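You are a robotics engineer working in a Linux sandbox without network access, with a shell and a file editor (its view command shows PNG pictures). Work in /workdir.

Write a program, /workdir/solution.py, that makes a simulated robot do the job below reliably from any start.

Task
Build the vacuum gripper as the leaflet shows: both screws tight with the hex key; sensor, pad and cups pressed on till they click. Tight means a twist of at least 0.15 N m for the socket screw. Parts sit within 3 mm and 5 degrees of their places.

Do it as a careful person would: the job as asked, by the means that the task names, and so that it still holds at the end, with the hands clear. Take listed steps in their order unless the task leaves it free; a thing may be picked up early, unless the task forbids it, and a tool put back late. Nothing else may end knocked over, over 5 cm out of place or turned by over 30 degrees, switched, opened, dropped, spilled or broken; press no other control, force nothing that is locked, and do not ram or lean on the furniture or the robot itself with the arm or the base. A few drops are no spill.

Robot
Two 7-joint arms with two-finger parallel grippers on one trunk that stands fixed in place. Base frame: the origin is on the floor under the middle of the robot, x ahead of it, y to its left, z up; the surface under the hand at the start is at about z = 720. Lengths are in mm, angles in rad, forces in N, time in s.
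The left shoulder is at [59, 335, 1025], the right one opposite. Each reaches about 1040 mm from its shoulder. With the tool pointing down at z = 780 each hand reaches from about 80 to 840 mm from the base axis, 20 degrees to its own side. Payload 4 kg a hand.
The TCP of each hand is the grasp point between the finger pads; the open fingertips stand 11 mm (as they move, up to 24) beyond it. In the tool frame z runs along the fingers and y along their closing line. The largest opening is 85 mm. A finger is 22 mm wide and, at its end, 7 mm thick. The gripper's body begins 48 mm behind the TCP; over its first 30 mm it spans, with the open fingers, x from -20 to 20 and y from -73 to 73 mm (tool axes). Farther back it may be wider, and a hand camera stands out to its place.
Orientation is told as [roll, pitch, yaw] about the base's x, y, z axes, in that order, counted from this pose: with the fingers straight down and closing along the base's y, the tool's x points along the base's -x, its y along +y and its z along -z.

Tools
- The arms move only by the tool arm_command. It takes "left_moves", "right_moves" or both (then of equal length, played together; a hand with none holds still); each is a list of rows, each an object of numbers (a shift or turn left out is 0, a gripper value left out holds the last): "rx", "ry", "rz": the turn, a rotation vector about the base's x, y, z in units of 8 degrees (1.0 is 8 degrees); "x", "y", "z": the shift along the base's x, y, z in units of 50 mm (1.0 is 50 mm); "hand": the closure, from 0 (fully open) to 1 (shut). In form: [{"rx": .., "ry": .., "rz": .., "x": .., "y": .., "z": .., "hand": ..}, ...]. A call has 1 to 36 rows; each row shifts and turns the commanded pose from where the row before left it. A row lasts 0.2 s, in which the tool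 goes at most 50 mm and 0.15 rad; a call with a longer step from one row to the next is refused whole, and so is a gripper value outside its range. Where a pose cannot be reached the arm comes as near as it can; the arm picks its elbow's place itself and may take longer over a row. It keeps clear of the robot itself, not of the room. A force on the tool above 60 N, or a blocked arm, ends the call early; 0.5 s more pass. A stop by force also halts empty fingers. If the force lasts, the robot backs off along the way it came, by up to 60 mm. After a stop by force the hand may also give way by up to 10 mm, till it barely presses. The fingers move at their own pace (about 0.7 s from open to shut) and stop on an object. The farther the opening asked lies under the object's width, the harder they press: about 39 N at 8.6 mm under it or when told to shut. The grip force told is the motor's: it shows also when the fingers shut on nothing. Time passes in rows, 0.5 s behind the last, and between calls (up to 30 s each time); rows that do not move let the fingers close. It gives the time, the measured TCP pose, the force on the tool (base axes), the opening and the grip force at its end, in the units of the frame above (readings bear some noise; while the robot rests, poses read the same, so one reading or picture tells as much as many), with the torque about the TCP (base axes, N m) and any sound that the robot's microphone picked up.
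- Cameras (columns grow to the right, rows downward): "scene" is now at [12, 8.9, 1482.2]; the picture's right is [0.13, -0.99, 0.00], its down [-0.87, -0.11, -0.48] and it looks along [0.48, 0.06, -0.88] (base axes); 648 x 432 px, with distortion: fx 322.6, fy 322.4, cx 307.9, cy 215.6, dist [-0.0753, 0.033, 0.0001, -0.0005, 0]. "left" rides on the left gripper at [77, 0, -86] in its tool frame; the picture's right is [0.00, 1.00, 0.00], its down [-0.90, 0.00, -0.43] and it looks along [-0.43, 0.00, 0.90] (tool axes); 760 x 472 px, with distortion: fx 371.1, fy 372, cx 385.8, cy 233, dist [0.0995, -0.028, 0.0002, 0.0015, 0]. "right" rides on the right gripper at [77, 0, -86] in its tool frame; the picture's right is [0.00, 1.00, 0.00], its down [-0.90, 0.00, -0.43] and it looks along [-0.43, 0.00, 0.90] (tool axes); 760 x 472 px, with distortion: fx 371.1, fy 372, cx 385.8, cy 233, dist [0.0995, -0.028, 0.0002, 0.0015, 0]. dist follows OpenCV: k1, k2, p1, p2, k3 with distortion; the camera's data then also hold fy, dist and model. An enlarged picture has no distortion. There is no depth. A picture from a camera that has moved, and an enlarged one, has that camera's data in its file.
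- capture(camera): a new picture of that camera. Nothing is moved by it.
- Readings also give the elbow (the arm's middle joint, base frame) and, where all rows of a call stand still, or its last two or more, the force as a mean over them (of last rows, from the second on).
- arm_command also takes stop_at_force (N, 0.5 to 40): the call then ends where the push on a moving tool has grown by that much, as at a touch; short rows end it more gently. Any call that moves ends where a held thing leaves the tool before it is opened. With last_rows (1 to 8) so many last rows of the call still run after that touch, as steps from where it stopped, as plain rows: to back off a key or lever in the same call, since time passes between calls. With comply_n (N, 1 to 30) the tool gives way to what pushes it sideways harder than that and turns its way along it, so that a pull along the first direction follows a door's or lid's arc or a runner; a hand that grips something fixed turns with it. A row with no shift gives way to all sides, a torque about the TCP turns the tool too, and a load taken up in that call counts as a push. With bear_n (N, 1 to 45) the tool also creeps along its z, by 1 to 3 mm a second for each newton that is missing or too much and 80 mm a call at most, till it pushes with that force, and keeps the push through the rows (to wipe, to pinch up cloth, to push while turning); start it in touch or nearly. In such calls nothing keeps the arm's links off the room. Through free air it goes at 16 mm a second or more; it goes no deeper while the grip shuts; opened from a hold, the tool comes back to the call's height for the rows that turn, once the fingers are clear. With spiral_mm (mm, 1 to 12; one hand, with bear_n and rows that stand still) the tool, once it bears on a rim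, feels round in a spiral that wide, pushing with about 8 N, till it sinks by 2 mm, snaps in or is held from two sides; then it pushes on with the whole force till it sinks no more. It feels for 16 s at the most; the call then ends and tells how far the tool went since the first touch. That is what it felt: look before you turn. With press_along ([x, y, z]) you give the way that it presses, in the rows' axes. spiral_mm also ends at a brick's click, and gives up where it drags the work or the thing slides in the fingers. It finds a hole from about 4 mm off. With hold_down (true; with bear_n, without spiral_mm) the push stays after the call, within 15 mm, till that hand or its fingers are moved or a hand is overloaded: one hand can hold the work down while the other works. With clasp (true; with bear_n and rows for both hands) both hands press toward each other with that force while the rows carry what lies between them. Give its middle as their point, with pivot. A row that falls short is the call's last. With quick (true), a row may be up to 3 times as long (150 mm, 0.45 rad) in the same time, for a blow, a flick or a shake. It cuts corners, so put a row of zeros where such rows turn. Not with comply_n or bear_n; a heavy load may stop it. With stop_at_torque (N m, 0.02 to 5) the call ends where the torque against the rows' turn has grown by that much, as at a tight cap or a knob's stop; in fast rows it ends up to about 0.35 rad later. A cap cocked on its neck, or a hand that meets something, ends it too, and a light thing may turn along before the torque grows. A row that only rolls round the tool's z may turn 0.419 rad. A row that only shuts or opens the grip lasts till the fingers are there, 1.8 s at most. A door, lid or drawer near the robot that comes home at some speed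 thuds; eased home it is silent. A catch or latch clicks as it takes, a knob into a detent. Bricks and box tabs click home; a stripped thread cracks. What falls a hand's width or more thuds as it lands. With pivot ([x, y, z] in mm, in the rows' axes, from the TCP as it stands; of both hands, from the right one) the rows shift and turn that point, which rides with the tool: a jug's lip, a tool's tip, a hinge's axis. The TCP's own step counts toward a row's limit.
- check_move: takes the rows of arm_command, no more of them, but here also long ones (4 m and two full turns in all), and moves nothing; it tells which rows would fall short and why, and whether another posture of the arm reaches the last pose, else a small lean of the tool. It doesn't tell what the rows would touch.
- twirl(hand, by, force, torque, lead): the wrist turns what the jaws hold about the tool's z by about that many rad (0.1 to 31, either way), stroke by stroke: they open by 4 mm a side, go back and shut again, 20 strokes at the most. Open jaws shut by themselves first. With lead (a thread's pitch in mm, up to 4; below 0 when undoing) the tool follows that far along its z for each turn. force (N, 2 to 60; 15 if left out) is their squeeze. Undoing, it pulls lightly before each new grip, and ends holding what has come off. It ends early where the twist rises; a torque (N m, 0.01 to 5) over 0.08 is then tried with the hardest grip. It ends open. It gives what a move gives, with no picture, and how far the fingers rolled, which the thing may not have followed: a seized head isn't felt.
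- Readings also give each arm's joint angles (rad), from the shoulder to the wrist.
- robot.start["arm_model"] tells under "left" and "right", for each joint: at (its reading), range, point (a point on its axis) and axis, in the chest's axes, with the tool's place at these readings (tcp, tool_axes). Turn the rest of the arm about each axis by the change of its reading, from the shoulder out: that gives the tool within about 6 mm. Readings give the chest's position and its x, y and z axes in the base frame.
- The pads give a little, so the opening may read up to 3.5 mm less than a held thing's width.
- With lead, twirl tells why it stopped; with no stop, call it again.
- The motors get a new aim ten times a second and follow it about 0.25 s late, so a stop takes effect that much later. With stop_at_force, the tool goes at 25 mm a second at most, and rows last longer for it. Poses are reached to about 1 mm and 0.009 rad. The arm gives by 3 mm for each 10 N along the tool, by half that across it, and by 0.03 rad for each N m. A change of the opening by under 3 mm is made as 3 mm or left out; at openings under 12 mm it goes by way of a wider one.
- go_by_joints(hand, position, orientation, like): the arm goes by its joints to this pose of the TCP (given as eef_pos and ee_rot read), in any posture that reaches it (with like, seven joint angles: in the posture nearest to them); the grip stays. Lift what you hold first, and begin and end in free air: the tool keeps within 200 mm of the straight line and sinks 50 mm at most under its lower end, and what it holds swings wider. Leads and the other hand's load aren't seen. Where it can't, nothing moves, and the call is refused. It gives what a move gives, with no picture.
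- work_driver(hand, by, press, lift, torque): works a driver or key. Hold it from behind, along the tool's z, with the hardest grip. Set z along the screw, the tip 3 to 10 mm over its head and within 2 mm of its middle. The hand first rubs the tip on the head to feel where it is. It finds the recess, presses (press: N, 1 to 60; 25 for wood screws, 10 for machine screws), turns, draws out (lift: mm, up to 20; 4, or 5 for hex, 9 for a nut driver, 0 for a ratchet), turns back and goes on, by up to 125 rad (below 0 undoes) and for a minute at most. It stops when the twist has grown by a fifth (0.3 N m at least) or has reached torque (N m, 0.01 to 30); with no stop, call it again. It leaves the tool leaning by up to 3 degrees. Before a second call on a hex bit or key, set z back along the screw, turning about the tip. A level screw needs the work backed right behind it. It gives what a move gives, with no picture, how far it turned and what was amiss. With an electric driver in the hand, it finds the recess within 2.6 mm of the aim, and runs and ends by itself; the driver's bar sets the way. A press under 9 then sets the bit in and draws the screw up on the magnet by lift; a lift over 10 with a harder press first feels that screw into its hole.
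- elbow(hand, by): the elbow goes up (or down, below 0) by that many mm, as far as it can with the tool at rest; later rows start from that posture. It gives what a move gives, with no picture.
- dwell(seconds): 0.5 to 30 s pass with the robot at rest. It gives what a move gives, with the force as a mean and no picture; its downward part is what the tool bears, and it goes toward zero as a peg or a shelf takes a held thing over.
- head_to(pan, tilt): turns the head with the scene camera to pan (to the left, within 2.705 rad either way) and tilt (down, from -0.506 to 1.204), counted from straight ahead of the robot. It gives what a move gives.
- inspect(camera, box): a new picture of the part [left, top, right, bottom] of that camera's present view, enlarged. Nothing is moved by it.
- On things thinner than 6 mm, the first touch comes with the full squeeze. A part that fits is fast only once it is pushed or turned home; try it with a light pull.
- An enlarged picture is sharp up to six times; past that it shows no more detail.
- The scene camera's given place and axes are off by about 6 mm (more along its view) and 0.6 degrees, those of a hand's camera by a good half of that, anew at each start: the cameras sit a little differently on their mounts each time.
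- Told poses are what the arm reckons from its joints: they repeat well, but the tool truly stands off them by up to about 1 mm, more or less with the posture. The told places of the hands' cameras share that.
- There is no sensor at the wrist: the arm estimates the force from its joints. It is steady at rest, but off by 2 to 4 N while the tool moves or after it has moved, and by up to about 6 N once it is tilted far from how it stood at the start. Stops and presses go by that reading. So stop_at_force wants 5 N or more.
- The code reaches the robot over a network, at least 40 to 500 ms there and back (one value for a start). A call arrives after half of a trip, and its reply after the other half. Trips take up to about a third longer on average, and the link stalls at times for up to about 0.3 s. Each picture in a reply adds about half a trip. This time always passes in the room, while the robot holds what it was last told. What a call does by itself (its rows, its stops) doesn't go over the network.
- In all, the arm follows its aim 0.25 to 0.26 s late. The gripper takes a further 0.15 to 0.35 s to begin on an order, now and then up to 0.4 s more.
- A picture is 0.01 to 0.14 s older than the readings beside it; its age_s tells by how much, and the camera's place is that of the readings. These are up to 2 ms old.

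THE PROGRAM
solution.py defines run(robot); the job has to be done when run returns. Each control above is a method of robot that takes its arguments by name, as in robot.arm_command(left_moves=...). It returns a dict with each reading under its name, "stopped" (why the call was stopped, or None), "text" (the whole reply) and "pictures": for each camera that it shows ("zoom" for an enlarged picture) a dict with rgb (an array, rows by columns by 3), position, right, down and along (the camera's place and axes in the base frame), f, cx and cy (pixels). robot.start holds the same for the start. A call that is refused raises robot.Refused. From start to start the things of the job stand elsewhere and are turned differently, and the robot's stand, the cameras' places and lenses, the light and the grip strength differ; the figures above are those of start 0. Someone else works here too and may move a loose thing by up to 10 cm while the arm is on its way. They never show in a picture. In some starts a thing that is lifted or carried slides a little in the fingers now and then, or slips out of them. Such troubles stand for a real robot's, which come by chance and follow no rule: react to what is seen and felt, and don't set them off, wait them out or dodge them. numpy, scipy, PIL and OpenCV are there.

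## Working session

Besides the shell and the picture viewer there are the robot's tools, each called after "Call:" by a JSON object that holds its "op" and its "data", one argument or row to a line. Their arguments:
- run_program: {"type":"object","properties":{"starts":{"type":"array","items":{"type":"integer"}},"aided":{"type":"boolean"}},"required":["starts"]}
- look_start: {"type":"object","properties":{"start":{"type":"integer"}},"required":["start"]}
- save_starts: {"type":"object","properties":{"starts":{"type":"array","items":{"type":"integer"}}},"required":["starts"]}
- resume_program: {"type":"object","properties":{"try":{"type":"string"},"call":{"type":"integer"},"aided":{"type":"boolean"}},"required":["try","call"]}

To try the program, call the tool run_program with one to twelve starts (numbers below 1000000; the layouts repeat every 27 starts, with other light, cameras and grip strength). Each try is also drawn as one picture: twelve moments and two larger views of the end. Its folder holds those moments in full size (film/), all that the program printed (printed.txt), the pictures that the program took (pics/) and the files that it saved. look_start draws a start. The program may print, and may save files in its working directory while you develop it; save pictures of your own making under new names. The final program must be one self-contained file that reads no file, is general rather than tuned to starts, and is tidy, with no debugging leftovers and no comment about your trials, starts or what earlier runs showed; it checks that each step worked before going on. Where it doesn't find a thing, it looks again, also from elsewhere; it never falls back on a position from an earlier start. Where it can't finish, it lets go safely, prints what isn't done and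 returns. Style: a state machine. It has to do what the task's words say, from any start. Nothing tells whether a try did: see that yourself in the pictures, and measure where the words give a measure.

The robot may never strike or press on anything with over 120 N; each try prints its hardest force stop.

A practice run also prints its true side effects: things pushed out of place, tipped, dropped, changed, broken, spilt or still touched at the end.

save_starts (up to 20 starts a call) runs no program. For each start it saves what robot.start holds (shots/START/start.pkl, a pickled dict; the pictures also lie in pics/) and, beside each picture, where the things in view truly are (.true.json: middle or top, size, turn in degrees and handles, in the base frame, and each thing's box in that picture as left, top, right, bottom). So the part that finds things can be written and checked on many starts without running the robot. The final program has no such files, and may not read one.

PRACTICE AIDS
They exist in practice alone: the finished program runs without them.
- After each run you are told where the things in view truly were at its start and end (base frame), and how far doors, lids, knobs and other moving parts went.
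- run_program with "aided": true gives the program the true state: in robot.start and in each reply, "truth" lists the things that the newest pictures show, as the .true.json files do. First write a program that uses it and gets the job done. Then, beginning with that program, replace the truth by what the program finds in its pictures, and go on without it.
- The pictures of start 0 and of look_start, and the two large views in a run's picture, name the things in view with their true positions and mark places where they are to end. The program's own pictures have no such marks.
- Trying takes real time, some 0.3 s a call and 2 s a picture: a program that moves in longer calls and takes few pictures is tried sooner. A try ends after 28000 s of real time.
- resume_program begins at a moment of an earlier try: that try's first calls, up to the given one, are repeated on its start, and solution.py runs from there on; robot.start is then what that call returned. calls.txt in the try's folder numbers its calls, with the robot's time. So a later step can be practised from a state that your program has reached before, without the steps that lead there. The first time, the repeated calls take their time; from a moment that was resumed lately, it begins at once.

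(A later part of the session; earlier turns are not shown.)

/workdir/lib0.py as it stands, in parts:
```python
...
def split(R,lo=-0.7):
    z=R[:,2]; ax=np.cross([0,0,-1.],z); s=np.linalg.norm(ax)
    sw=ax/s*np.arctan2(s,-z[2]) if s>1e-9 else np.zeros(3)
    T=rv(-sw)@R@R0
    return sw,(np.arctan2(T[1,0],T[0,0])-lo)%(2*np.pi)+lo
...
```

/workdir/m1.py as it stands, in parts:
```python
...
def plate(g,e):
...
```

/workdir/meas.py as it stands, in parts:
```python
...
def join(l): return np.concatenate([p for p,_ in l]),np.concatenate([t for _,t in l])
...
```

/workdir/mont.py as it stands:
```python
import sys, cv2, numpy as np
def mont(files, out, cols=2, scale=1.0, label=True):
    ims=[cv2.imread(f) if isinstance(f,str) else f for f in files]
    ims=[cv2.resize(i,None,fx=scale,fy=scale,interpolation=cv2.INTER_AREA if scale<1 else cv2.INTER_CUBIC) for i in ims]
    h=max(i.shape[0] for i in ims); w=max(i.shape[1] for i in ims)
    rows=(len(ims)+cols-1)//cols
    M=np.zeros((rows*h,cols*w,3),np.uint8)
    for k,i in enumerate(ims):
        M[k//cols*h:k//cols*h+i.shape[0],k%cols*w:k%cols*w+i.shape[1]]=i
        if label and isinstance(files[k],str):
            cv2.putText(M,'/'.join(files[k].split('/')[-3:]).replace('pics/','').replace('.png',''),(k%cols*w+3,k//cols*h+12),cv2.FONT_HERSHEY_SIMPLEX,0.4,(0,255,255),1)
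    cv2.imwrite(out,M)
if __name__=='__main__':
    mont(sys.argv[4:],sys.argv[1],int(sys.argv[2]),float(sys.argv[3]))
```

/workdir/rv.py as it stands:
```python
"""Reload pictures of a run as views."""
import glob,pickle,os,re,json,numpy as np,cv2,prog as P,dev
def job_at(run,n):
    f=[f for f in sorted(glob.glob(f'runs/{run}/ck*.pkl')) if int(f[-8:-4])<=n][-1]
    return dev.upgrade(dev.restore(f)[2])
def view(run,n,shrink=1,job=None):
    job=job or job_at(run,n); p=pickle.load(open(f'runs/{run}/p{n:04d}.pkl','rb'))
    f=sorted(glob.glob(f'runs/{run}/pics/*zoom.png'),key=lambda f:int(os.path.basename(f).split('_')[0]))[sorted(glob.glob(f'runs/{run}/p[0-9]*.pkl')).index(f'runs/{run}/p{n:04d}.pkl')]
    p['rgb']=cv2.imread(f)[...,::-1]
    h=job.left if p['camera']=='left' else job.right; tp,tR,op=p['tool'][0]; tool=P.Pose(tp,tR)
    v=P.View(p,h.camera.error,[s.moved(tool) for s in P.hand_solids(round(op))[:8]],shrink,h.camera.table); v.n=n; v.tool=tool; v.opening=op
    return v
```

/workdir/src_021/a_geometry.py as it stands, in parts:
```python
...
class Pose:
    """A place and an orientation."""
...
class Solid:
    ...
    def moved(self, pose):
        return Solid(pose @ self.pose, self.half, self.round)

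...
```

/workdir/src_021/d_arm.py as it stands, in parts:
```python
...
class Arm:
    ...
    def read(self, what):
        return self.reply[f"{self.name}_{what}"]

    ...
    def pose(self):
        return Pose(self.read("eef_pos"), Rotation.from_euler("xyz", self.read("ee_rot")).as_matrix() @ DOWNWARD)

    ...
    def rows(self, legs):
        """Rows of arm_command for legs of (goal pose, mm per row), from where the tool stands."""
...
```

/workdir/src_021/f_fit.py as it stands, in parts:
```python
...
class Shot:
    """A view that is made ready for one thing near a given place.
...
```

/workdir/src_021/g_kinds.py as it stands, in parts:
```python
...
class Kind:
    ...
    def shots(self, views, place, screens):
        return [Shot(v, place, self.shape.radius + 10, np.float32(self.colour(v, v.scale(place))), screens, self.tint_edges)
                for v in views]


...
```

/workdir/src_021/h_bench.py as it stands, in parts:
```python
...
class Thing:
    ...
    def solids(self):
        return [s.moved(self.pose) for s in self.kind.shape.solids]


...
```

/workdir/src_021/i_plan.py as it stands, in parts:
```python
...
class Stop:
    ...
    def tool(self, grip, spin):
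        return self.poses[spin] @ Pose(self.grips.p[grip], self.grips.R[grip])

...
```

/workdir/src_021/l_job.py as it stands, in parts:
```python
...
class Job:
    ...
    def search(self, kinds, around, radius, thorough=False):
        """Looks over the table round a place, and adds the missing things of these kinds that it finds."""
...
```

```bash
cd /workdir && cat > t30.py <<'E'
import glob,re,numpy as np,sys
np.set_printoptions(precision=1,suppress=True,linewidth=200)
A=[]
for f in sorted(glob.glob('runs/021_*/log.txt')+glob.glob('runs/018_*/log.txt')):
    L=open(f).read().split('\n'); st={}; rows=[]; val=None
    for i,l in enumerate(L):
        m=re.search(r'calibrate ([LR]) .*-> [\d.]+ <([-\d.]+) ([-\d.]+)',l)
        if m: st[m[1]]=np.array([float(m[2]),float(m[3]),769.2])
        m=re.search(r'refit plate ([\d.]+) moved \[(.*?)\]',l)
        if m and 'measure_work' in L[i+1]:
            w=re.search(r'measure_work ([LR]) -> None <([-\d.]+) ([-\d.]+) ([-\d.]+) t(\d+)@\S+ y(\S+)>',L[i+1])
            d=np.array([float(w[k]) for k in (2,3,4)])-st[w[1]]
            rows.append((int(l.split()[0]),w[1],float(m[1]),d,np.array(m[2].split(),float)))
    if not rows: continue
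    D=np.array([r[3] for r in rows]); med={h:np.median([r[3] for r in rows if r[1]==h] or [[0,0,0]],0) for h in 'LR'}
    print(f[5:-8],'med L',med['L'],'R',med['R'],'val %.2f min %.2f'%(np.median([r[2] for r in rows]),min(r[2] for r in rows)),' '.join(f'{r[0]}{r[1]}:{r[2]:.2f}{r[3]-med[r[1]]}' for r in rows if np.linalg.norm(r[3]-med[r[1]])>1.5)[:330])
E
python3 t30.py; python3 mont.py v/a.png 2 1 runs/021_start12/o0942_plate.jpg runs/021_start12/o0969_plate.jpg
```

```text
018_start0 med L [-0.2  0.1  0. ] R [0.3 0.6 0.4] val 0.43 min 0.00 
018_start10 med L [ 0.3 -0.5  0.3] R [0.2 0.2 0.2] val 0.54 min 0.00 
018_start11 med L [ 0.1 -0.7  0.5] R [ 0.3 -0.4  0.7] val 0.43 min 0.13 
018_start12 med L [-0.9 -1.   0.4] R [ 0.5 -0.1  0.8] val 0.52 min 0.29 
018_start13 med L [ 0.5 -0.1  0.2] R [-0.3  0.1  0. ] val 0.49 min 0.10 
018_start14 med L [-0.1 -0.8  0.3] R [ 0.2 -0.1  0. ] val 0.46 min 0.09 701L:0.44[1.  1.3 0. ]
018_start15 med L [ 0.4 -0.1  0.1] R [ 0.8 -0.5  0.3] val 0.43 min 0.00 
018_start16 med L [-0.3  0.4  0.3] R [0.1 0.6 0.6] val 0.50 min 0.00 
018_start17 med L [-0.5 -0.1  0.6] R [0.3 0.  0.4] val 0.41 min 0.01 
018_start19 med L [-0.6  0.   0.3] R [-0.1  0.5  0.7] val 0.40 min 0.00 
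018_start4 med L [0. 0. 0.] R [-0.1  0.1  0.1] val 0.68 min 0.24 
018_start8 med L [-0.4 -0.1  0.4] R [ 0.1  0.5 -0.1] val 0.48 min 0.11 
021_start12 med L [-0.4 -0.4  0.1] R [-4.3  5.2 -0.8] val 0.30 min 0.00 425R:0.65[ 4.4 -5.   0.8] 454R:0.66[ 4.2 -4.5  1.3] 471R:0.63[ 4.3 -4.7  1.4] 593R:0.55[ 4.2 -5.1  1.3] 658R:0.50[ 4.2 -5.5  1.2] 745R:0.39[ 4.1 -5.1  1.9] 793R:0.62[ 4.1 -5.2  1.3] 859R:0.24[ 4.1 -5.2  1.3] 898R:0.48[ 4.1 -5.2  1.3] 942R:0.41[ 1.7 -1.9  0.7]
021_start13 med L [ 0.1 -0.5  0.2] R [-0.4 -0.4  0.1] val 0.47 min 0.14 
021_start14 med L [ 0.3 -1.3  0.8] R [ 0.1 -0.2  0.5] val 0.43 min 0.19 338L:0.72[-0.8  1.4 -0.5] 536L:0.22[-0.8  1.4 -0.5]
021_start15 med L [ 0.3 -0.5  0.3] R [ 0.3 -0.2  0.2] val 0.40 min 0.00 366R:0.72[-1.5  1.6 -0.3] 375R:0.70[-1.4  1.8 -0.5] 384R:0.74[-1.3  1.7 -0.4]
021_start16 med L [0.4 0.6 0.3] R [0.7 0.9 0.6] val 0.48 min 0.05 1156L:0.34[ 1.1  0.8 -1.5] 1165L:0.35[ 1.7  0.9 -1.8]
021_start18 med L [ 0.  -0.8  0.3] R [ 0.6 -0.1  0.5] val 0.51 min 0.18 
021_start27 med L [0.4 0.5 0.1] R [1.2 1.6 0.8] val 0.54 min 0.00 372R:0.73[-2.3 -0.4 -0.3] 381R:0.72[-2.2 -0.2 -0.2]
021_start35 med L [-0.1 -0.4  0.2] R [ 0.  -0.1  0.7] val 0.47 min 0.10 
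021_start39 med L [-0.1 -0.7  0.7] R [ 0.4 -0.2  0.5] val 0.43 min 0.23 1257R:0.31[ 0.9 -0.7 -1.2]
021_start4 med L [ 0.1 -0.4  0.6] R [ 0.1 -0.4  0.4] val 0.45 min 0.08 
021_start42 med L [-0.1 -0.3  0.4] R [ 0.1 -0.3  0.2] val 0.40 min 0.00 
```

View /workdir/v/a.png

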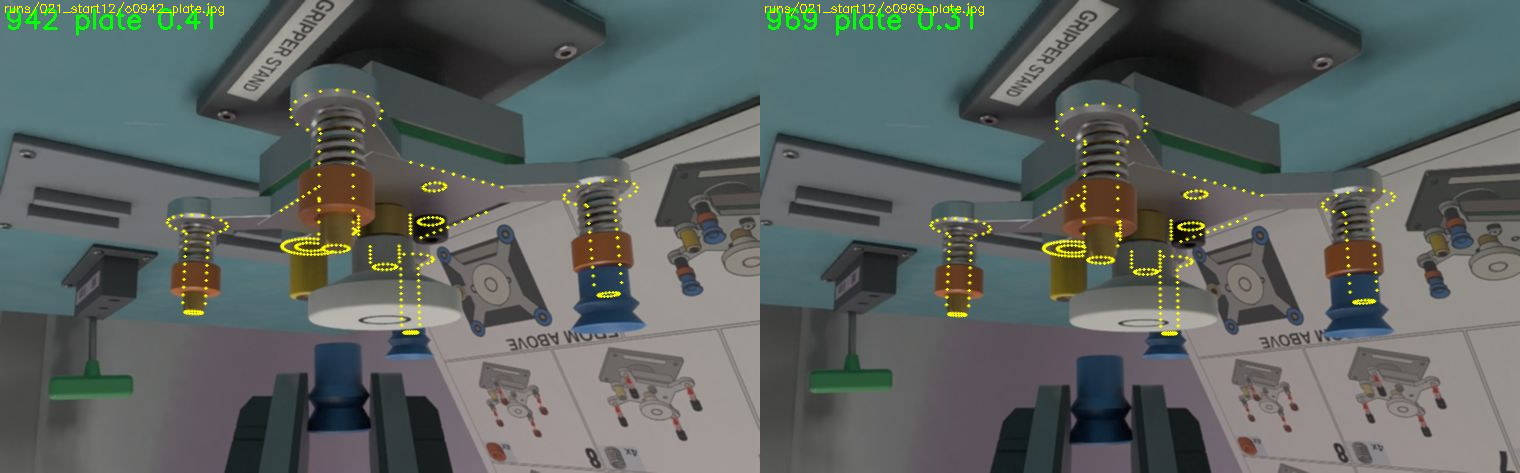

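```bash
cd /workdir && ./lg 021_start27 395 600 230 | grep -E "work_driver|measure_work|measure_key|drive|tip|PRINT" | grep -v "^ *[0-9]* *[0-9.]* *\. \[" | cut -c1-250 | head -60
```

```text
 402 704.9 tip 0.99 [-0.4 0.2 94.6]
 402 704.9 measure_key R -> None <-0.4 0.2 94.6 t180@13 y-0> 
 402 704.9 drive R screw[667.2 -29. 777. ]
 408 772.4 . work_driver {'hand': 'right', 'by': 90, 'press': 10, 'lift': 5, 'torque': 0.4} turned: 10.542 [664.2 -30.3 884.4] F [-0.3 -0.5 0. ]
 412 830.6 . work_driver {'hand': 'right', 'by': 90, 'press': 10, 'lift': 5, 'torque': 0.4} turned: 3.159 [665.2 -31.1 884. ] F [ 0. 0.2 -1.4]
 416 896.0 . work_driver {'hand': 'right', 'by': 90, 'press': 10, 'lift': 5, 'torque': 0.4} turned: 13.666 [664.9 -29. 881.4] F [-0.1 -1.1 -1.3]
 418 955.1 . work_driver {'hand': 'right', 'by': 90, 'press': 10, 'lift': 5, 'torque': 0.4} turned: 10.978|stopped: the twist has grown [665.4 -29.9 873.5] F [-0.1 0.2 -0.1]
 427 969.8 tip 0.99 [-0.6 -0.3 93.5]
 427 969.8 measure_key R -> None <-0.6 -0.3 93.5 t180@5 y0> 
 427 969.8 drive R screw[622.7 -28.5 777.6]
 435 1041.5 . work_driver {'hand': 'right', 'by': 90, 'press': 10, 'lift': 5, 'torque': 0.4} turned: 0.0|stopped: the bit has found no recess [630. -29.3 885.6] F [ 0.4 0.9 -1.1]
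 444 1057.7 tip 1.00 [-0.4 -0.3 93.4]
 444 1057.7 measure_key R -> None <-0.4 -0.3 93.4 t180@11 y0> 
 444 1057.7 drive R screw[622.7 -28.5 777.6]
 452 1130.1 . work_driver {'hand': 'right', 'by': 90, 'press': 10, 'lift': 5, 'torque': 0.4} turned: 0.0|stopped: the bit has found no recess [628. -30.2 885.4] F [-0.3 0.4 -0.2]
 460 1144.7 tip 1.00 [-0.9 -0.2 93.4]
 460 1144.7 measure_key R -> None <-0.9 -0.2 93.4 t180@26 y0> 
 460 1144.7 drive R screw[622.7 -28.5 777.6]
 468 1217.0 . work_driver {'hand': 'right', 'by': 90, 'press': 10, 'lift': 5, 'torque': 0.4} turned: 0.0|stopped: the bit has found no recess [631.9 -26.4 879. ] F [-1.1 0.8 0. ]
 469 1218.2 PRINT tighten: the screw at (-21, 0) does not get tight
 478 1234.4 tip 1.00 [-1. -0.4 93.2]
 478 1234.4 measure_key R -> None <-1.0 -0.4 93.2 t180@20 y0> 
 517 1299.1 tip 0.99 [ 2.3 0.3 93.4]
 517 1299.1 measure_key R -> None <2.3 0.3 93.4 t180@18 y-0> 
 517 1299.1 drive R screw[624. -29.1 776.7]
 522 1367.9 . work_driver {'hand': 'right', 'by': 90, 'press': 10, 'lift': 5, 'torque': 0.4} turned: 0.0|stopped: the bit has found no recess [627.5 -26.9 885.4] F [0. 1. 0.5]
 531 1383.9 tip 0.98 [ 1.7 -0.3 93.4]
 531 1383.9 measure_key R -> None <1.7 -0.3 93.4 t180@11 y0> 
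 531 1383.9 drive R screw[624. -29.1 776.7]
 539 1455.9 . work_driver {'hand': 'right', 'by': 90, 'press': 10, 'lift': 5, 'torque': 0.4} turned: 0.0|stopped: the bit has found no recess [625.2 -27.4 885.2] F [-0.6 0.4 0. ]
 548 1471.8 tip 0.96 [ 2.1 -0.4 93.1]
 548 1471.8 measure_key R -> None <2.1 -0.4 93.1 t180@14 y0> 
 548 1471.8 drive R screw[624. -29.1 776.7]
 556 1544.5 . work_driver {'hand': 'right', 'by': 90, 'press': 10, 'lift': 5, 'torque': 0.4} turned: 1.396|stopped: the bit has found no recess [626.1 -30.9 885.2] F [-0.6 0.4 -0.4]
 557 1545.8 PRINT tighten: the screw at (-21, 0) does not get tight
 565 1560.1 tip 0.95 [ 1.6 -0.4 93.1]
 565 1560.1 measure_key R -> None <1.6 -0.4 93.1 t180@12 y0> 
```

```bash
cd /workdir && sed -n '/^ 427 .*drive R/,/^ 453 /p' runs/021_start27/log.txt | grep -v " go \|still_holds" | cut -c1-330 | head -24; ./lg 021_start27 566 640 230 | grep -E "work_driver|drive|PRINT" | cut -c1-200; for r in runs/021_* runs/018_*; do echo -n "$r: "; grep -E "\. work_driver" $r/log.txt | sed -E 's/.*turned: ([0-9]+)\.[0-9]*/\1/; s/\|stopped: the bit has found no recess.*/N/; s/\|stopped: the twist.*/T/; s/ \[.*//' | tr '\n' ' '; grep -m1 -o "calibrate R.*<[0-9. -]*" $r/log.txt | sed 's/.*<//'; done
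```

```text
 427  969.8   drive R screw[622.7 -28.5 777.6]
 430  973.1       refit plate 0.72 moved [0.2 0.  0.4] turned0.1 err[1.  2.7 0.5] tilt0
 430  973.1     measure_work R -> None <646.1 -28.2 770.0 t0@-144 y-0> 
 431  975.5     feel right <625.6 -28.2 892.2 t180@0 y28> -> -0.29 at[625.1 -28.2 891.9] F[-0.3  0.5 -0.2] op15.6 
 434  978.8     settle right <625.6 -28.2 892.2 t180@0 y29> -> None off[0.6 0.1 0.1] 
 435 1041.5        . work_driver {'hand': 'right', 'by': 90, 'press': 10, 'lift': 5, 'torque': 0.4} turned: 0.0|stopped: the bit has found no recess [630.  -29.3 885.6] F [ 0.4  0.9 -1.1]
 435 1041.5        . ['turned: 0.0', 'stopped: the bit has found no recess']
 436 1042.8   = drive False 
 438 1049.7        . elbow {'hand': 'right', 'by': 200}  [477.9 -90.5 852.9] F [ 0.1  0.1 -1. ]
 440 1054.1          . arm_command {'stop_at_force': 6.0} stopped in row 12 (right hand): the force on the tool changed by as much as was asked; the commanded pose now lies on the row's line, as far along as the tool got [476.7 -89.8 813.4] F [0.1 0.6 0.3]
 440 1054.1     feel right <476.4 -89.4 805.5 t180@0 y31> step=4 -> 7.91 at[476.7 -89.8 813.4] F[0.1 0.6 0.3] op15.6 
 444 1057.7     tip 1.00 [-0.4 -0.3 93.4]
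 444 1057.7   measure_key R -> None <-0.4 -0.3 93.4 t180@11 y0> 
 444 1057.7   drive R screw[622.7 -28.5 777.6]
 447 1061.2       refit plate 0.73 moved [-0.1  0.1 -0.1] turned0.1 err[0.9 2.9 0.5] tilt0
 447 1061.2     measure_work R -> None <646.1 -28.0 770.0 t0@-141 y-0> 
 448 1063.8     feel right <625.4 -28.2 892.0 t180@0 y28> -> -0.01 at[624.6 -27.8 892. ] F[ 0.7  0.2 -0.6] op15.6 
 451 1067.0     settle right <625.4 -28.2 892.0 t180@0 y28> -> None off[ 0.5  0.1 -0. ] 
 452 1130.1        . work_driver {'hand': 'right', 'by': 90, 'press': 10, 'lift': 5, 'torque': 0.4} turned: 0.0|stopped: the bit has found no recess [628.  -30.2 885.4] F [-0.3  0.4 -0.2]
 452 1130.1        . ['turned: 0.0', 'stopped: the bit has found no recess']
 604 1626.8 drive R screw[624.4 -29.5 776.4]
 609 1695.7 . work_driver {'hand': 'right', 'by': 90, 'press': 10, 'lift': 5, 'torque': 0.4} turned: 0.0|stopped: the bit has found no recess [627.3 -25.9 884.7] F [0.5 0.6 0. ]
 618 1711.8 drive R screw[624.4 -29.5 776.4]
 624 1782.2 . work_driver {'hand': 'right', 'by': 90, 'press': 10, 'lift': 5, 'torque': 0.4} turned: 0.0|stopped: the bit has found no recess [626.3 -28.8 884.3] F [-0.2 0.2 0.2]
 633 1798.5 drive R screw[624.4 -29.5 776.4]
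runs/021_start12: 7 13 13 0T 2N 7 13 8 3T 595.4 -80.6 720.0 
runs/021_start13: 10 8 8 10T 6 3 8 13 1T 595.5 20.1 720.0 
runs/021_start14: 11 12 8 5T 12 13 11T 594.7 -30.4 720.0 
runs/021_start15: 12 13 12T 12 13 5 5T 595.9 -80.1 720.0 
runs/021_start16: 10 12 8 5T 0N 0N 10 13 11 0T 644.8 -80.1 720.0 
runs/021_start18: 0N 6N 6 13 5T 7 13 8 4T 594.2 -30.3 720.0 
runs/021_start27: 10 3 13 10T 0N 0N 0N 0N 0N 1N 0N 0N 7 8 14 0T 644.7 -29.8 720.0 
runs/021_start31: 595.4 -29.2 720.0 
runs/021_start35: 7 8 8 11T 7 13 13 0T 594.2 -30.8 720.0 
runs/021_start39: 0N 7 1 13 10T 12 13 7 6T 594.2 -80.1 720.0 
runs/021_start4: 11 14 11T 7 13 8 5T 594.3 -29.6 720.0 
runs/021_start42: 12 13 0N 11T 12 13 12T 594.3 -81.0 720.0 
runs/018_start0: 11 7 12 5T 10 8 8 9T 0T 645.2 -30.8 720.0 
runs/018_start10: 2|stopped: the bit has left its recess 0N 0|stopped: the bit has slid off the head 11 14 8T 11 13 8 4T 594.5 20.2 720.0 
runs/018_start11: 10 8 7 0N 11 4T 11 13 8 4T 644.1 -80.3 720.0 
runs/018_start12: 595.5 -80.7 720.0 
runs/018_start13: 4 0N 9 13 8 0N 0T 11 13 12 0T 0T 595.6 20.0 720.0 
runs/018_start14: 11 14 10T 0T 9 14 13T 0T 594.7 -30.4 720.0 
runs/018_start15: 7 0N 11 13 12T 12 13 8 3T 595.8 -80.0 720.0 
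runs/018_start16: 0N 7 12 8 5T 11 13 8 4T 644.9 -80.1 720.0 
runs/018_start17: 10 12 14 1T 11 13 12T 644.4 -30.6 720.0 
runs/018_start19: 9 12 2 11T 7 12 14 1T 694.4 -80.5 720.0 
runs/018_start4: 11 8 8 9T 0N 6 7 14 3T 0T 594.4 -29.6 720.0 
runs/018_start8: 11 13 8 4T 9 13 12T 594.2 -29.9 720.0 
```

```bash
cd /workdir && cat > t31.py <<'E'
from rv import *
np.set_printoptions(precision=1,suppress=True,linewidth=200)
ims=[]
for f in sorted(glob.glob('runs/021_*/log.txt')):
    run=f[5:-8]; L=open(f).read().split('\n')
    for i,l in enumerate(L):
        if re.search(r'  drive R screw',l):
            blk=L[i:i+16]; txt='\n'.join(blk)
            w=re.search(r' *(\d+) +[\d.]+ +measure_work R -> None <([-\d.]+) ([-\d.]+) ([-\d.]+)',txt); d=re.search(r'work_driver.*turned: ([\d.]+)(\S*)',txt)
            g=re.search(r'measure_key R -> None <([-\d.]+) ([-\d.]+) ([-\d.]+)',L[i-1])
            if not(w and d and g): continue
            n=int(w[1]); job=job_at(run,n); v=view(run,n,1,job); plate=P.Pose([float(w[k]) for k in(2,3,4)])
            true=np.array([round((plate.p[0]-595)/50)*50+595,round((plate.p[1]+30)/50)*50-30])
            sx=float(re.search(r'screw\[ *([\d.]+)',l)[1]); seat=P.SCREW_SEATS[0 if sx>true[0] else 1]
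            K=P.KINDS['screw']; pose=seat.pose(plate)
            grip=np.array([float(g[k]) for k in (1,2,3)]); key=v.tool@P.Pose(grip,P.DOWNWARD)
            sh=K.shots([v],pose(K.shape.middle),[s.moved(key) for s in P.KEY.solids]+[s.moved(plate) for s in P.PLATE.solids[:1]])
            p2,share,_=P.fit(K.shape,pose,sh,[3]+P.SPANS,[2,2,0,0,0,0])
            t2,s2,_=P.fit(P.KEY_TIP,key,[P.Shot(v,key.p,5,screens=[P.HANDLE.moved(key)])],P.SPANS,[2,2,0,0,0,0])
            print(run[4:],n,seat.place[0],'plate-true',plate.p[:2]-true,'screw-seat',(p2.p-pose.p)[:2],f'{share:.2f}','tip',grip[:2],'tipmoved',(t2.p-key.p)[:2],f'{s2:.2f}','MISS' if float(d[1])<2 and 'stopped' in d[2] else '')
E
python3 t31.py; python3 mont.py v/a.png 2 1 runs/021_start27/o0430_plate.jpg runs/021_start27/o0405_plate.jpg
```

```text
start12 425 21.0 plate-true [ 0.5 -0.4] screw-seat [0.2 0.4] 0.85 tip [-0.6  0.1] tipmoved [-0.1  0.1] 0.83 
start12 454 -21.0 plate-true [0.3 0.1] screw-seat [0.2 0.2] 0.82 tip [-1.7  0.5] tipmoved [-0.2  0.1] 1.00 
start12 471 -21.0 plate-true [ 0.4 -0.1] screw-seat [0.2 0.2] 0.86 tip [-0.4  0.5] tipmoved [ 0.  -0.2] 1.00 
start13 513 21.0 plate-true [0.1 0. ] screw-seat [0.  0.2] 0.75 tip [-1.1  0.4] tipmoved [-0.2  0.1] 0.83 
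start13 540 -21.0 plate-true [ 0.  -0.1] screw-seat [0.2 0.2] 0.90 tip [-2.2 -0.1] tipmoved [-0.  -0.4] 0.89 
start14 367 21.0 plate-true [-0.2 -0.7] screw-seat [-0.1  0.4] 0.89 tip [ 0.4 -0.1] tipmoved [-0.4 -0.5] 1.00 
start14 430 -21.0 plate-true [ 0.1 -0.6] screw-seat [0.3 0.5] 0.91 tip [-0.2  0.1] tipmoved [-0.  -0.1] 1.00 
start15 415 21.0 plate-true [ 1.3 -0.3] screw-seat [-0.6  0.2] 0.83 tip [-0.   0.5] tipmoved [-0.1  0.5] 0.94 
start15 439 -21.0 plate-true [ 1.2 -0.3] screw-seat [-0.4  0.2] 0.85 tip [-1.  -0.5] tipmoved [ 0.  -0.4] 1.00 
start16 408 21.0 plate-true [0.4 0.7] screw-seat [-0.3 -0.6] 0.85 tip [0.  0.2] tipmoved [-0.2  0.5] 0.93 
start16 584 -21.0 plate-true [0.5 0.9] screw-seat [-0.4 -0.8] 0.89 tip [-0.9  0.8] tipmoved [0.1 0.2] 1.00 MISS
start16 599 -21.0 plate-true [0.5 0.8] screw-seat [-0.5 -0.8] 0.88 tip [-1.   0.2] tipmoved [0. 0.] 0.90 MISS
start16 616 -21.0 plate-true [0.5 1.1] screw-seat [-0.5 -0.9] 0.89 tip [-0.9  0.4] tipmoved [-0.3  0.1] 1.00 
start18 452 21.0 plate-true [-0.2 -0.3] screw-seat [0.  0.3] 0.73 tip [0.4 0.6] tipmoved [-0.3  0.7] 1.00 MISS
start18 468 21.0 plate-true [-0.2  0. ] screw-seat [-0.   0.2] 0.81 tip [ 0.6 -0.1] tipmoved [-0.1  0.5] 1.00 
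start18 481 21.0 plate-true [-0.1  0. ] screw-seat [0.3 0.4] 0.86 tip [ 1.3 -0.2] tipmoved [1.1 0.9] 0.72 
start18 506 -21.0 plate-true [-0.4  0. ] screw-seat [0.  0.1] 0.89 tip [-0.3 -0.1] tipmoved [-0.4  0.2] 1.00 
start27 405 21.0 plate-true [0.9 1.7] screw-seat [-0.5 -0.6] 0.83 tip [-0.4  0.2] tipmoved [0.2 0.6] 1.00 
start27 430 -21.0 plate-true [1.1 1.8] screw-seat [-0.4 -0.8] 0.87 tip [-0.6 -0.3] tipmoved [0.1 0.3] 1.00 MISS
start27 447 -21.0 plate-true [1.1 2. ] screw-seat [-0.5 -0.8] 0.88 tip [-0.4 -0.3] tipmoved [-0.2  0.2] 1.00 MISS
start27 463 -21.0 plate-true [1.2 2. ] screw-seat [-0.4 -0.8] 0.90 tip [-0.9 -0.2] tipmoved [-0.1  0.2] 1.00 MISS
start27 520 -21.0 plate-true [1.1 1.9] screw-seat [-0.3 -0.8] 0.87 tip [2.3 0.3] tipmoved [-0.1  0.2] 1.00 MISS
start27 534 -21.0 plate-true [1.1 1.7] screw-seat [-0.4 -0.8] 0.88 tip [ 1.7 -0.3] tipmoved [0.3 0.1] 1.00 MISS
start27 551 -21.0 plate-true [1.  1.9] screw-seat [-0.5 -0.9] 0.88 tip [ 2.1 -0.4] tipmoved [-0.   0.1] 1.00 MISS
start27 607 -21.0 plate-true [1.  1.9] screw-seat [-0.4 -0.8] 0.88 tip [1.2 0.1] tipmoved [-0.   0.1] 1.00 MISS
start27 621 -21.0 plate-true [0.9 2. ] screw-seat [-0.3 -0.8] 0.90 tip [ 1.2 -0.2] tipmoved [-0.1  0.3] 1.00 MISS
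start27 636 -21.0 plate-true [1.  1.9] screw-seat [-0.2 -0.7] 0.87 tip [ 1.6 -0.4] tipmoved [-0.4 -0.4] 1.00 
start35 363 21.0 plate-true [-0.8 -1. ] screw-seat [0.2 0.4] 0.81 tip [ 0.3 -0.6] tipmoved [ 0.  -0.2] 0.83 
start35 389 -21.0 plate-true [-0.7 -0.9] screw-seat [0.4 0.3] 0.82 tip [-0.7  0.1] tipmoved [-0.  -0.1] 1.00 
start39 482 21.0 plate-true [-0.4 -0.2] screw-seat [-0.2  0.3] 0.93 tip [0.2 0. ] tipmoved [1.2 0.9] 1.00 MISS
start39 499 21.0 plate-true [-0.6 -0.2] screw-seat [0.  0.2] 0.92 tip [0.2 0. ] tipmoved [0.7 0.9] 1.00 
start39 525 -21.0 plate-true [-0.6  0.2] screw-seat [0.  0.2] 0.84 tip [0.2 0. ] tipmoved [0.2 0.9] 1.00 
start4 438 21.0 plate-true [-1.1  0.2] screw-seat [0.2 0.2] 0.80 tip [-0.   0.4] tipmoved [-0.4  0.2] 1.00 
start4 460 -21.0 plate-true [-1.  0.] screw-seat [0.2 0.1] 0.85 tip [-0.2  0.3] tipmoved [-0.5  0.2] 1.00 
start42 662 21.0 plate-true [-0.6 -1.6] screw-seat [0.2 0.4] 0.88 tip [-0.8 -0.4] tipmoved [-0.4 -0.1] 0.77 
start42 684 21.0 plate-true [-0.7 -1.3] screw-seat [1.6 0.9] 0.63 tip [-1.6 -0. ] tipmoved [-0.1 -0.2] 0.62 
start42 699 -21.0 plate-true [-0.7 -1.1] screw-seat [0.2 0.2] 0.84 tip [-0.9  0. ] tipmoved [-0.5 -0.3] 1.00 
```

View /workdir/v/a.png

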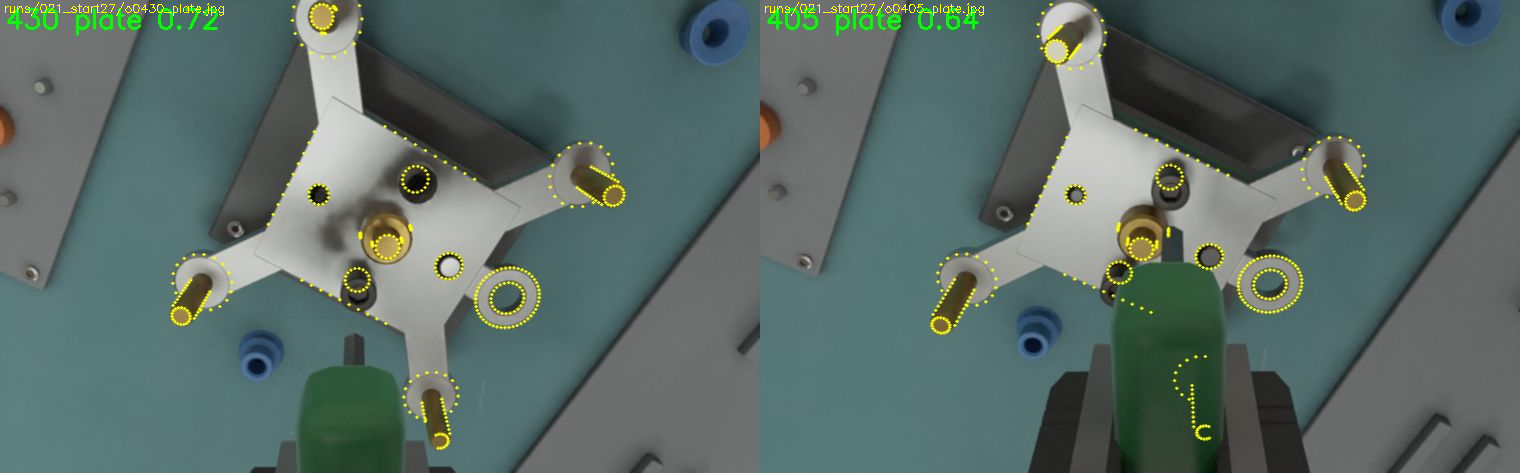

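```bash
cd /workdir && ./lg 021_start13 566 612 200 | grep -v " go \|settle\|still_holds\|elbow" | cut -c1-210 | head -40; for a in "15 311" "35 304" "35 520" "39 722" "39 825" "42 337" "16 1025" "14 496"; do set -- $a; echo "== $1"; ./lg 021_start$1 $(($2-1)) $(($2+9)) 170 | grep -E "refit|locate" | head -2; done; python3 mont.py v/a.png 3 0.7 runs/021_start13/o05{80,89,98}_key.jpg runs/021_start14/o0496_key.jpg runs/021_start16/o1025_cup.jpg runs/021_start39/o0722_spring.jpg runs/021_start39/o0825_spring.jpg runs/021_start35/o0520_spring.jpg runs/021_start15/o0311_screw.jpg
```

```text
 567 1431.3 tip 0.83 [-3.2 0. 98.4]
 567 1431.3 measure_key R -> None <-3.2 0.0 98.4 t180@153 y-0> 
 567 1431.3 insert R key at (-20, -420)
 568 1433.2 . arm_command {} stopped in row 6 (right hand): the held thing left the tool; the commanded pose is now the measured one [ 510.1 -243.9 880.1] F [-1.8 1.2 1.1]
 568 1433.2 PRINT return_key: the fingers have closed further on the part
 570 1435.5 set_width right 25.00 -> None op24.8 gf0.0 F[-1.6 1.2 2.1] 
 571 1436.7 make_sure key[ 507.1 -244.8 732. ]
 577 1441.5 locate R key [ 507.1 -244.8 732. ] key[ 507.1 -244.8 732. ] -> <481.9 -190.9 729.2 t88@-52 y38> cpu2.2
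 577 1441.5 plan key[ 530.8 -253.5 731.7] list32 -> [10.47 (right at <481.9 -190.9 729.2 t88@-52 y38> tool <543.8 -272.6 745.6 t136@121 y-45> w70 way1) (right at <576.0 -399.9 723.6 t0@-125 y0> tool <
 577 1441.5 pick 
 580 1448.1 refit key 0.00 moved [ 0.4 -0.5 -0.1] turned1.8 
 580 1448.1 PRINT pick: the key is not seen where it was
 580 1448.1 make_sure key[ 530.8 -253.5 731.7]
 586 1454.0 locate R key [ 530.8 -253.5 731.7] key[ 530.8 -253.5 731.7] -> <482.9 -189.8 732.3 t90@-53 y37> cpu2.5
 586 1454.0 plan key[ 531.1 -253.1 732.2] list32 -> [12.57 (right at <482.9 -189.8 732.3 t90@-53 y37> tool <544.0 -272.7 745.5 t135@121 y-46> w70 way1) (right at <576.0 -399.9 723.6 t0@-125 y0> tool <
 586 1454.0 pick 
 589 1459.9 refit key 0.00 moved [ 0. -0.5 -0.1] turned0.8 
 589 1459.9 PRINT pick: the key is not seen where it was
 589 1459.9 make_sure key[ 531.1 -253.1 732.2]
 595 1466.6 locate R key [ 531.1 -253.1 732.2] key[ 531.1 -253.1 732.2] -> <483.0 -189.9 732.6 t90@-53 y37> cpu2.5
 595 1466.6 plan key[ 531.2 -253.2 732.4] list32 -> [14.55 (right at <483.0 -189.9 732.6 t90@-53 y37> tool <544.2 -272.8 745.5 t134@121 y-46> w70 way1) (right at <576.0 -399.9 723.6 t0@-125 y0> tool <
 595 1466.6 pick 
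 598 1472.7 refit key 0.00 moved [-0.3 -0.4 -0. ] turned1.1 
 598 1472.7 PRINT pick: the key is not seen where it was
 598 1472.7 make_sure key[ 531.2 -253.2 732.4]
 604 1479.0 locate R key [ 531.2 -253.2 732.4] key[ 531.2 -253.2 732.4] -> <483.1 -189.9 732.3 t90@-53 y37> cpu1.7
 604 1479.0 plan key[ 531.1 -253.2 732.1] list32 -> [15.40 (right at <483.1 -189.9 732.3 t90@-53 y37> tool <541.1 -268.9 744.6 t169@91 y-52> w70 way1) (right at <225.0 80.0 728.9 t90@-0 y90> tool <323
 604 1479.0 pick 
 607 1483.3 refit key 0.78 moved [-0.2 0.4 0. ] turned1.1 
 608 1486.0 feel right <541.2 -268.7 744.3 t168@93 y-51> -> 0.41 at[ 541.3 -268.9 744.7] F[-0.6 1. 0. ] op78.8 
 609 1487.4 set_width right 61 -> None op70.0 gf29.0 F[-0.6 0.9 0.4] 
 611 1489.8 lay_down 
 611 1489.8 lay_down R [<225.0 80.0 728.9 t90@-0 y90>]
== 15
 311 547.4 refit screw 0.01 moved [-0.2 -0. 0. ] turned0.0 err[67.8 5.1 2.6] tilt82
 317 552.8 locate R screw [ 520. -354.8 727.6] screw[ 520. -354.8 727.6] -> None cpu3.0
== 35
 304 524.2 refit screw 0.04 moved [ 0.2 -1.1 -0.1] turned0.3 err[61.7 14.5 5.3] tilt82
 310 531.8 locate R screw [ 511.5 -299.4 730.4] screw[ 511.5 -299.4 730.4] -> None cpu2.3
== 35
 520 1238.7 refit spring 0.00 moved [ 0. 0.7 -0. ] turned0.0 err[-0.1 0. 1. ] tilt0
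 526 1245.6 locate R spring [512.8 -81.6 729. ] spring[512.8 -81.6 729. ] -> <512.8 -81.1 720.0 t0@-82 y0> err[-0.2 -0.1 0. ] tilt0 
== 39
 722 1654.7 refit spring 0.02 moved [ 0.8 2.7 -0. ] turned0.9 err[ -13.7 -146. -48.4] tilt0
 728 1660.8 locate R spring [ 629.6 -279.8 736.7] spring[ 629.6 -279.8 736.7] -> None 
== 39
 825 1793.7 refit spring 0.18 moved [0.8 0.2 0. ] turned2.3 err[-96. -0.1 -0.9] tilt0
== 42
 337 629.4 refit screw 0.00 moved [0. 0. 0.] turned0.0 err[-50.2 76.9 0.3] tilt82
 343 637.7 locate L screw [384.8 -20.1 725.3] screw[384.8 -20.1 725.3] -> None cpu2.9
== 16
1025 2053.2 refit cup 0.00 moved [ 0.8 1.8 -0. ] turned0.0 err[-137. -100. -83.7] tilt0
1031 2062.4 locate R cup [ 557.2 -130.8 729.4] cup[ 557.2 -130.8 729.4] -> None cpu1.3
== 14
 496 1184.6 refit key 0.00 moved [ 2.1 0.6 -0.2] turned1.9 
 502 1190.7 locate R key [ 489.5 -421.7 728.1] key[ 489.5 -421.7 728.1] -> <410.8 -432.7 728.7 t90@8 y98> cpu2.4
```

View /workdir/v/a.png

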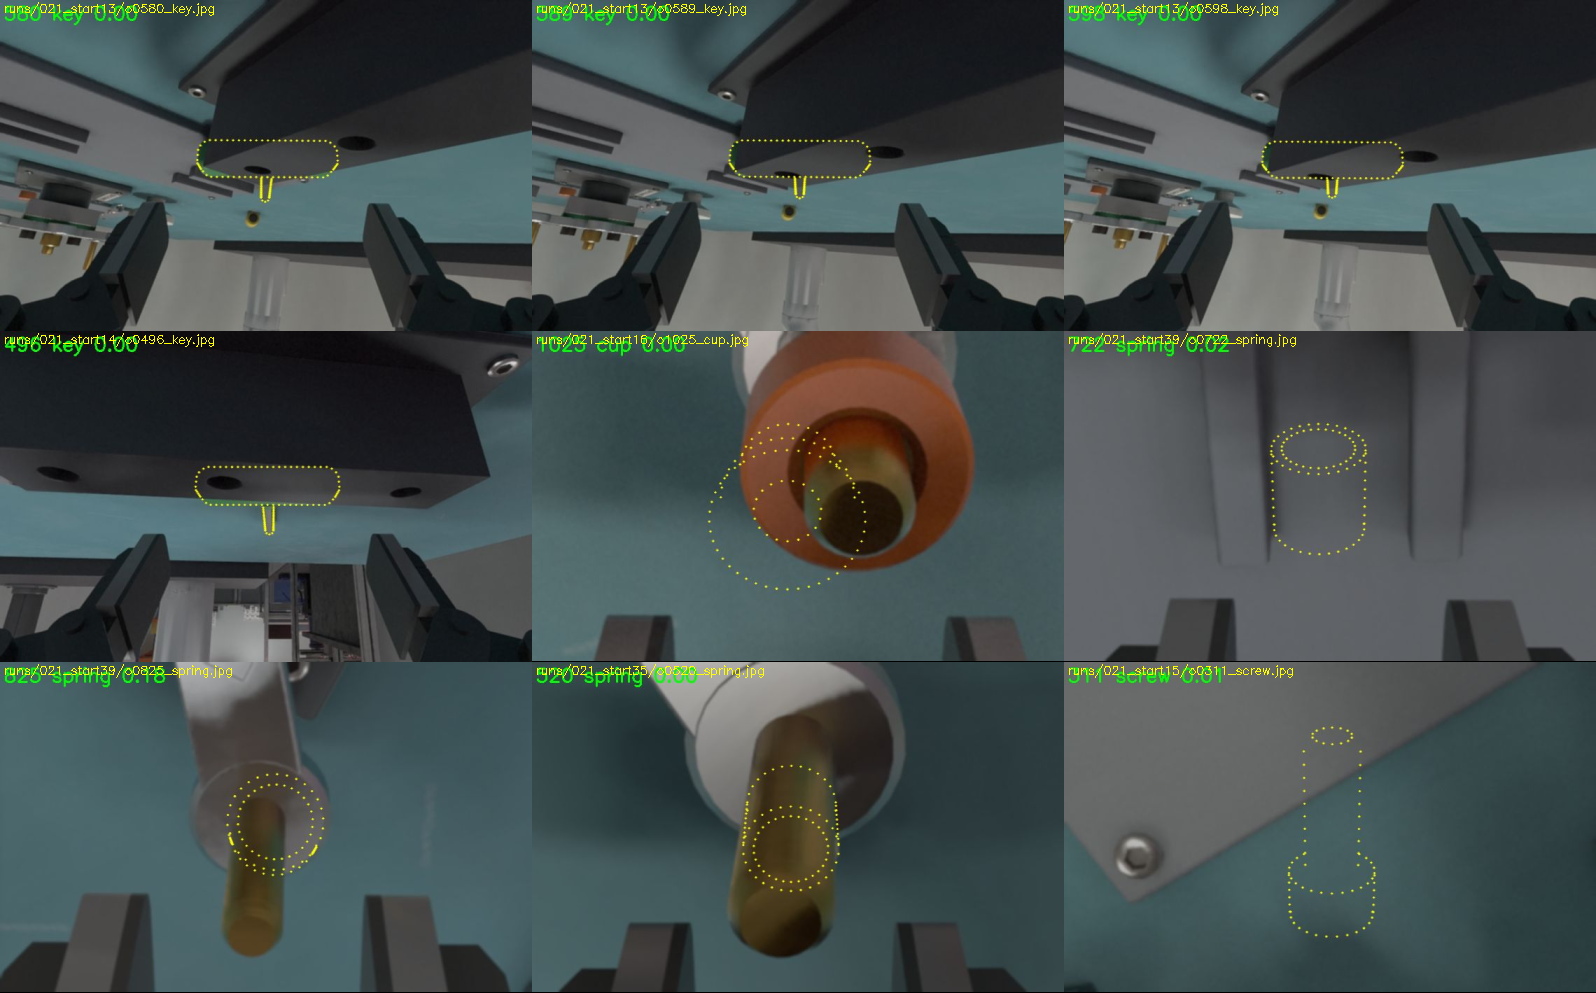

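```bash
cd /workdir && for a in "13 907" "16 897"; do set -- $a; echo "== $1"; ./lg 021_start$1 $(($2-10)) $(($2+18)) 190 | grep -E "refit|locate|feel|set_width|PRINT|plan " | head -12; done; echo == 27; ./lg 021_start27 935 985 190 | grep -E "refit cup|locate|feel|PRINT|press|heard|sits" | head -20; echo == 39; grep -E "seen spring|locate . spring" runs/021_start39/log.txt | cut -c1-230 | head -24
```

```text
== 13
 900 1906.8 refit spring 0.45 moved [ 0.7 0.3 -0.1] turned0.0 err[ 1.3 -0.3 0.9] tilt90
 901 1909.7 feel right <444.3 -41.3 746.4 t180@0 y37> -> -0.57 at[444.1 -41.8 745.8] F[-0.8 -0.6 -0.1] op23.1 
 904 1912.8 set_width right 5.00 -> None op20.3 gf35.5 F[-2. 0.1 1.8] 
 906 1915.0 set_width right 23.00 -> None op23.1 gf0.1 F[-2. 0. 1.] 
 907 1916.2 PRINT pick: the fingers did not get the spring
 916 1924.4 locate R spring [443.6 -41.6 728. ] spring[443.6 -41.6 728. ] -> None cpu1.3
== 16
 890 1889.5 refit collar 1.00 moved [-0. 0.1 -0.1] turned0.0 err[ 0.1 0.6 -0.1] tilt0
 891 1892.9 feel right <441.1 2.6 745.8 t180@0 y45> -> -0.88 at[441.8 3.5 744.9] F[-0.5 0.6 2.3] op26.8 
 894 1896.2 set_width right 9.00 -> None op9.1 gf0.1 F[-0.1 1.5 1.4] 
 896 1898.4 set_width right 27.00 -> None op27.2 gf0.0 F[-0.2 1.5 1.4] 
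 897 1899.6 PRINT pick: the fingers did not get the collar
 903 1904.4 locate R collar [441.1 2.5 725. ] collar[441.1 2.5 725. ] -> None 
== 27
 935 2427.1 sits_right R [] -> True 
 938 2430.9 refit cup 0.94 moved [-0.4 0.4 0.2] turned0.0 err[-0. 0.3 0.6] tilt0
 939 2433.7 feel right <758.1 -106.9 752.6 t171@3 y3> -> 0.22 at[ 758.4 -107.2 752.9] F[-1.2 0.1 0.2] op30.0 
 945 2442.2 refit cup 0.87 moved [-0. 0.1 0. ] turned0.6 err[-0.7 0.7 0.1] tilt1
 947 2444.4 feel right <692.9 19.5 848.8 t170@34 y34> -> -0.33 at[693. 19. 848.5] F[-0.6 -0.3 0.7] op15.6 
 950 2448.8 feel right <692.9 19.5 839.1 t170@34 y34> step=3 -> -1.02 at[692.6 19.3 838.1] F[ 0.3 -0.2 -0.3] op20.1 
 954 2452.8 refit cup 0.92 moved [-0.1 -0.1 0.1] turned0.4 err[0.2 0.2 1. ] tilt0
 954 2452.8 sits_right R [] -> True 
 954 2452.8 pressing_pose L cup[695.3 21.3 814.9] cup at (50, 50) -> [0.97 <703.7 17.7 848.4 t174@-26 y-26>] 
 954 2452.8 pressing_pose R cup[695.3 21.3 814.9] cup at (50, 50) -> [1.95 <701.6 24.8 850.7 t171@29 y29>] 
 954 2452.8 press R <701.6 24.8 850.7 t171@29 y29>
 957 2457.5 feel right <701.6 24.8 855.7 t171@29 y29> -> -0.73 at[702. 24.8 855. ] F[-0.2 -0.4 1.2] op0.0 
 960 2461.4 feel right <701.6 24.8 846.7 t171@29 y29> step=2.50 -> 0.74 at[700.9 25. 847.5] F[-0.3 -0.5 1. ] op0.0 
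 961 2462.7 PRINT fasten: the cup at (50, 50) did not click
 967 2470.3 locate R cup [695.3 21.3 814.9] cup[695.3 21.3 814.9] -> <695.6 20.7 804.7 t1@-171 y-0> err[0.4 0.6 0.1] tilt0 
 967 2470.3 pressing_pose L cup[695.4 20.6 814.1] cup at (50, 50) -> [0.97 <703.7 17.7 848.4 t174@-26 y-26>] 
 967 2470.3 pressing_pose R cup[695.4 20.6 814.1] cup at (50, 50) -> [1.95 <701.6 24.8 850.7 t171@29 y29>] 
 967 2470.3 press R <701.6 24.8 850.7 t171@29 y29>
 970 2476.2 feel right <701.6 24.8 855.7 t171@29 y29> -> -1.35 at[701.5 25.1 854.4] F[-0.9 0.8 -0.3] op0.0 
 974 2481.1 feel right <701.6 24.8 846.7 t171@29 y29> step=2.50 -> 0.95 at[701.5 24.6 847.7] F[-0.5 0. 1.8] op0.0 
== 39
118 254 seen spring: 0.92[ 629. -283.] 0.84[588. 276.] 0.81[632.  85.] 0.72[ 542. -181.] 0.60[700. 189.] 0.59[450. 268.] 0.55[ 704. -323.] 0.54[ 602. -228.] 0.52[ 709. -218.] 0.51[ 691. -307.] 0.49[ 621. -314.] 0.49[ 642. -137.] 0
 215  395.1     locate R spring [ 629.4 -283.2  734. ] -> <621.6 -279.4 736.1 t86@-2 y43> err[ 88.6 -99.8   8.7] tilt0 cpu1.7
 221  400.9     locate R spring [ 542.1 -180.8  729.2] -> <541.0 -180.1 720.0 t0@-0 y-0> err[-0.  -0.1  0. ] tilt0 
 228  411.4     locate L spring [587.9 275.5 728. ] -> <588.9 275.4 720.0 t0@-71 y0> err[-0.1  0.4  0. ] tilt0 
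 234  417.6     locate L spring [631.7  84.5 734. ] -> <632.6 84.7 726.0 t0@-88 y-0> err[0.6 0.7 0. ] tilt0 
 322  580.3     locate R spring [385.2 -19.2 728.8] spring[385.2 -19.2 728.8] -> <385.3 -18.4 720.0 t0@-51 y-0> err[-0.7  0.6  0. ] tilt0 
 728 1660.8     locate R spring [ 629.6 -279.8  736.7] spring[ 629.6 -279.8  736.7] -> None  
740 1676 seen spring: 0.48[ 551. -295.] 0.42[ 543. -264.] 0.28[ 658. -298.] 0.27[ 534. -298.] 0.27[ 658. -269.] 0.25[ 529. -266.] 0.21[ 626. -146.] 0.20[ 625. -298.] 0.19[ 635. -269.] 0.18[ 516. -294.] 0.08[ 578. -146.] cpu5.8
 749 1687.1       locate R spring [ 550.5 -295.2  745.2] -> None  cpu1.8
 755 1692.5       locate R spring [ 543.3 -263.8  734.2] -> None  
 761 1700.7       locate R spring [ 658.4 -297.9  743. ] -> None  
 770 1709.9       locate R spring [ 533.9 -297.6  743. ] -> None  cpu1.9
782 1729 seen spring: 0.72[ 647. -138.] 0.54[ 710. -350.] 0.40[694.  36.] 0.39[ 565. -145.] 0.35[ 630. -139.] 0.33[ 541. -137.] 0.28[ 535. -267.] 0.27[ 651. -296.] 0.26[ 648. -308.] 0.26[ 543. -295.] 0.23[ 664. -279.] 0.23[ 636. -
 788 1736.1       locate R spring [ 647.3 -137.7  791.7] -> <646.7 -134.9 777.4 t18@123 y2> err[ 1.4 -1.8  0. ] tilt0 
 797 1746.9       locate R spring [ 710.3 -350.5  733.4] -> None  cpu1.6
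 803 1758.0       locate R spring [694.3  35.7 731.3] -> None  
 812 1769.1       locate R spring [ 565.3 -145.   779.2] -> None  cpu2.2
 821 1779.8     locate R spring [ 544.3 -129.9  785.2] spring[ 544.3 -129.9  785.2] -> <543.5 -133.2 777.3 t32@27 y-1> err[-96.8  -0.3  -0.9] tilt0 cpu1.8
 835 1807.2     locate R spring [ 547.2 -131.3  784.1] spring[ 547.2 -131.3  784.1] -> None  cpu1.6
850 1828 seen spring: 0.50[ 507. -290.] 0.49[ 660. -290.] 0.38[ 549. -289.] 0.28[623.  52.] 0.27[ 533. -285.] 0.23[ 554. -258.] 0.22[ 633. -285.] 0.19[ 665. -256.] 0.19[647. -75.] 0.17[512.  30.] 0.15[ 739. -240.] 0.08[521. 100.] 
 856 1835.5       locate R spring [ 506.5 -289.7  745. ] -> None  
 865 1848.0       locate R spring [ 659.7 -290.4  742.2] -> None  cpu1.7
 874 1857.6       locate R spring [ 548.8 -288.8  741.2] -> None  cpu1.5
 880 1865.5       locate R spring [623.2  52.  741. ] -> None  
```

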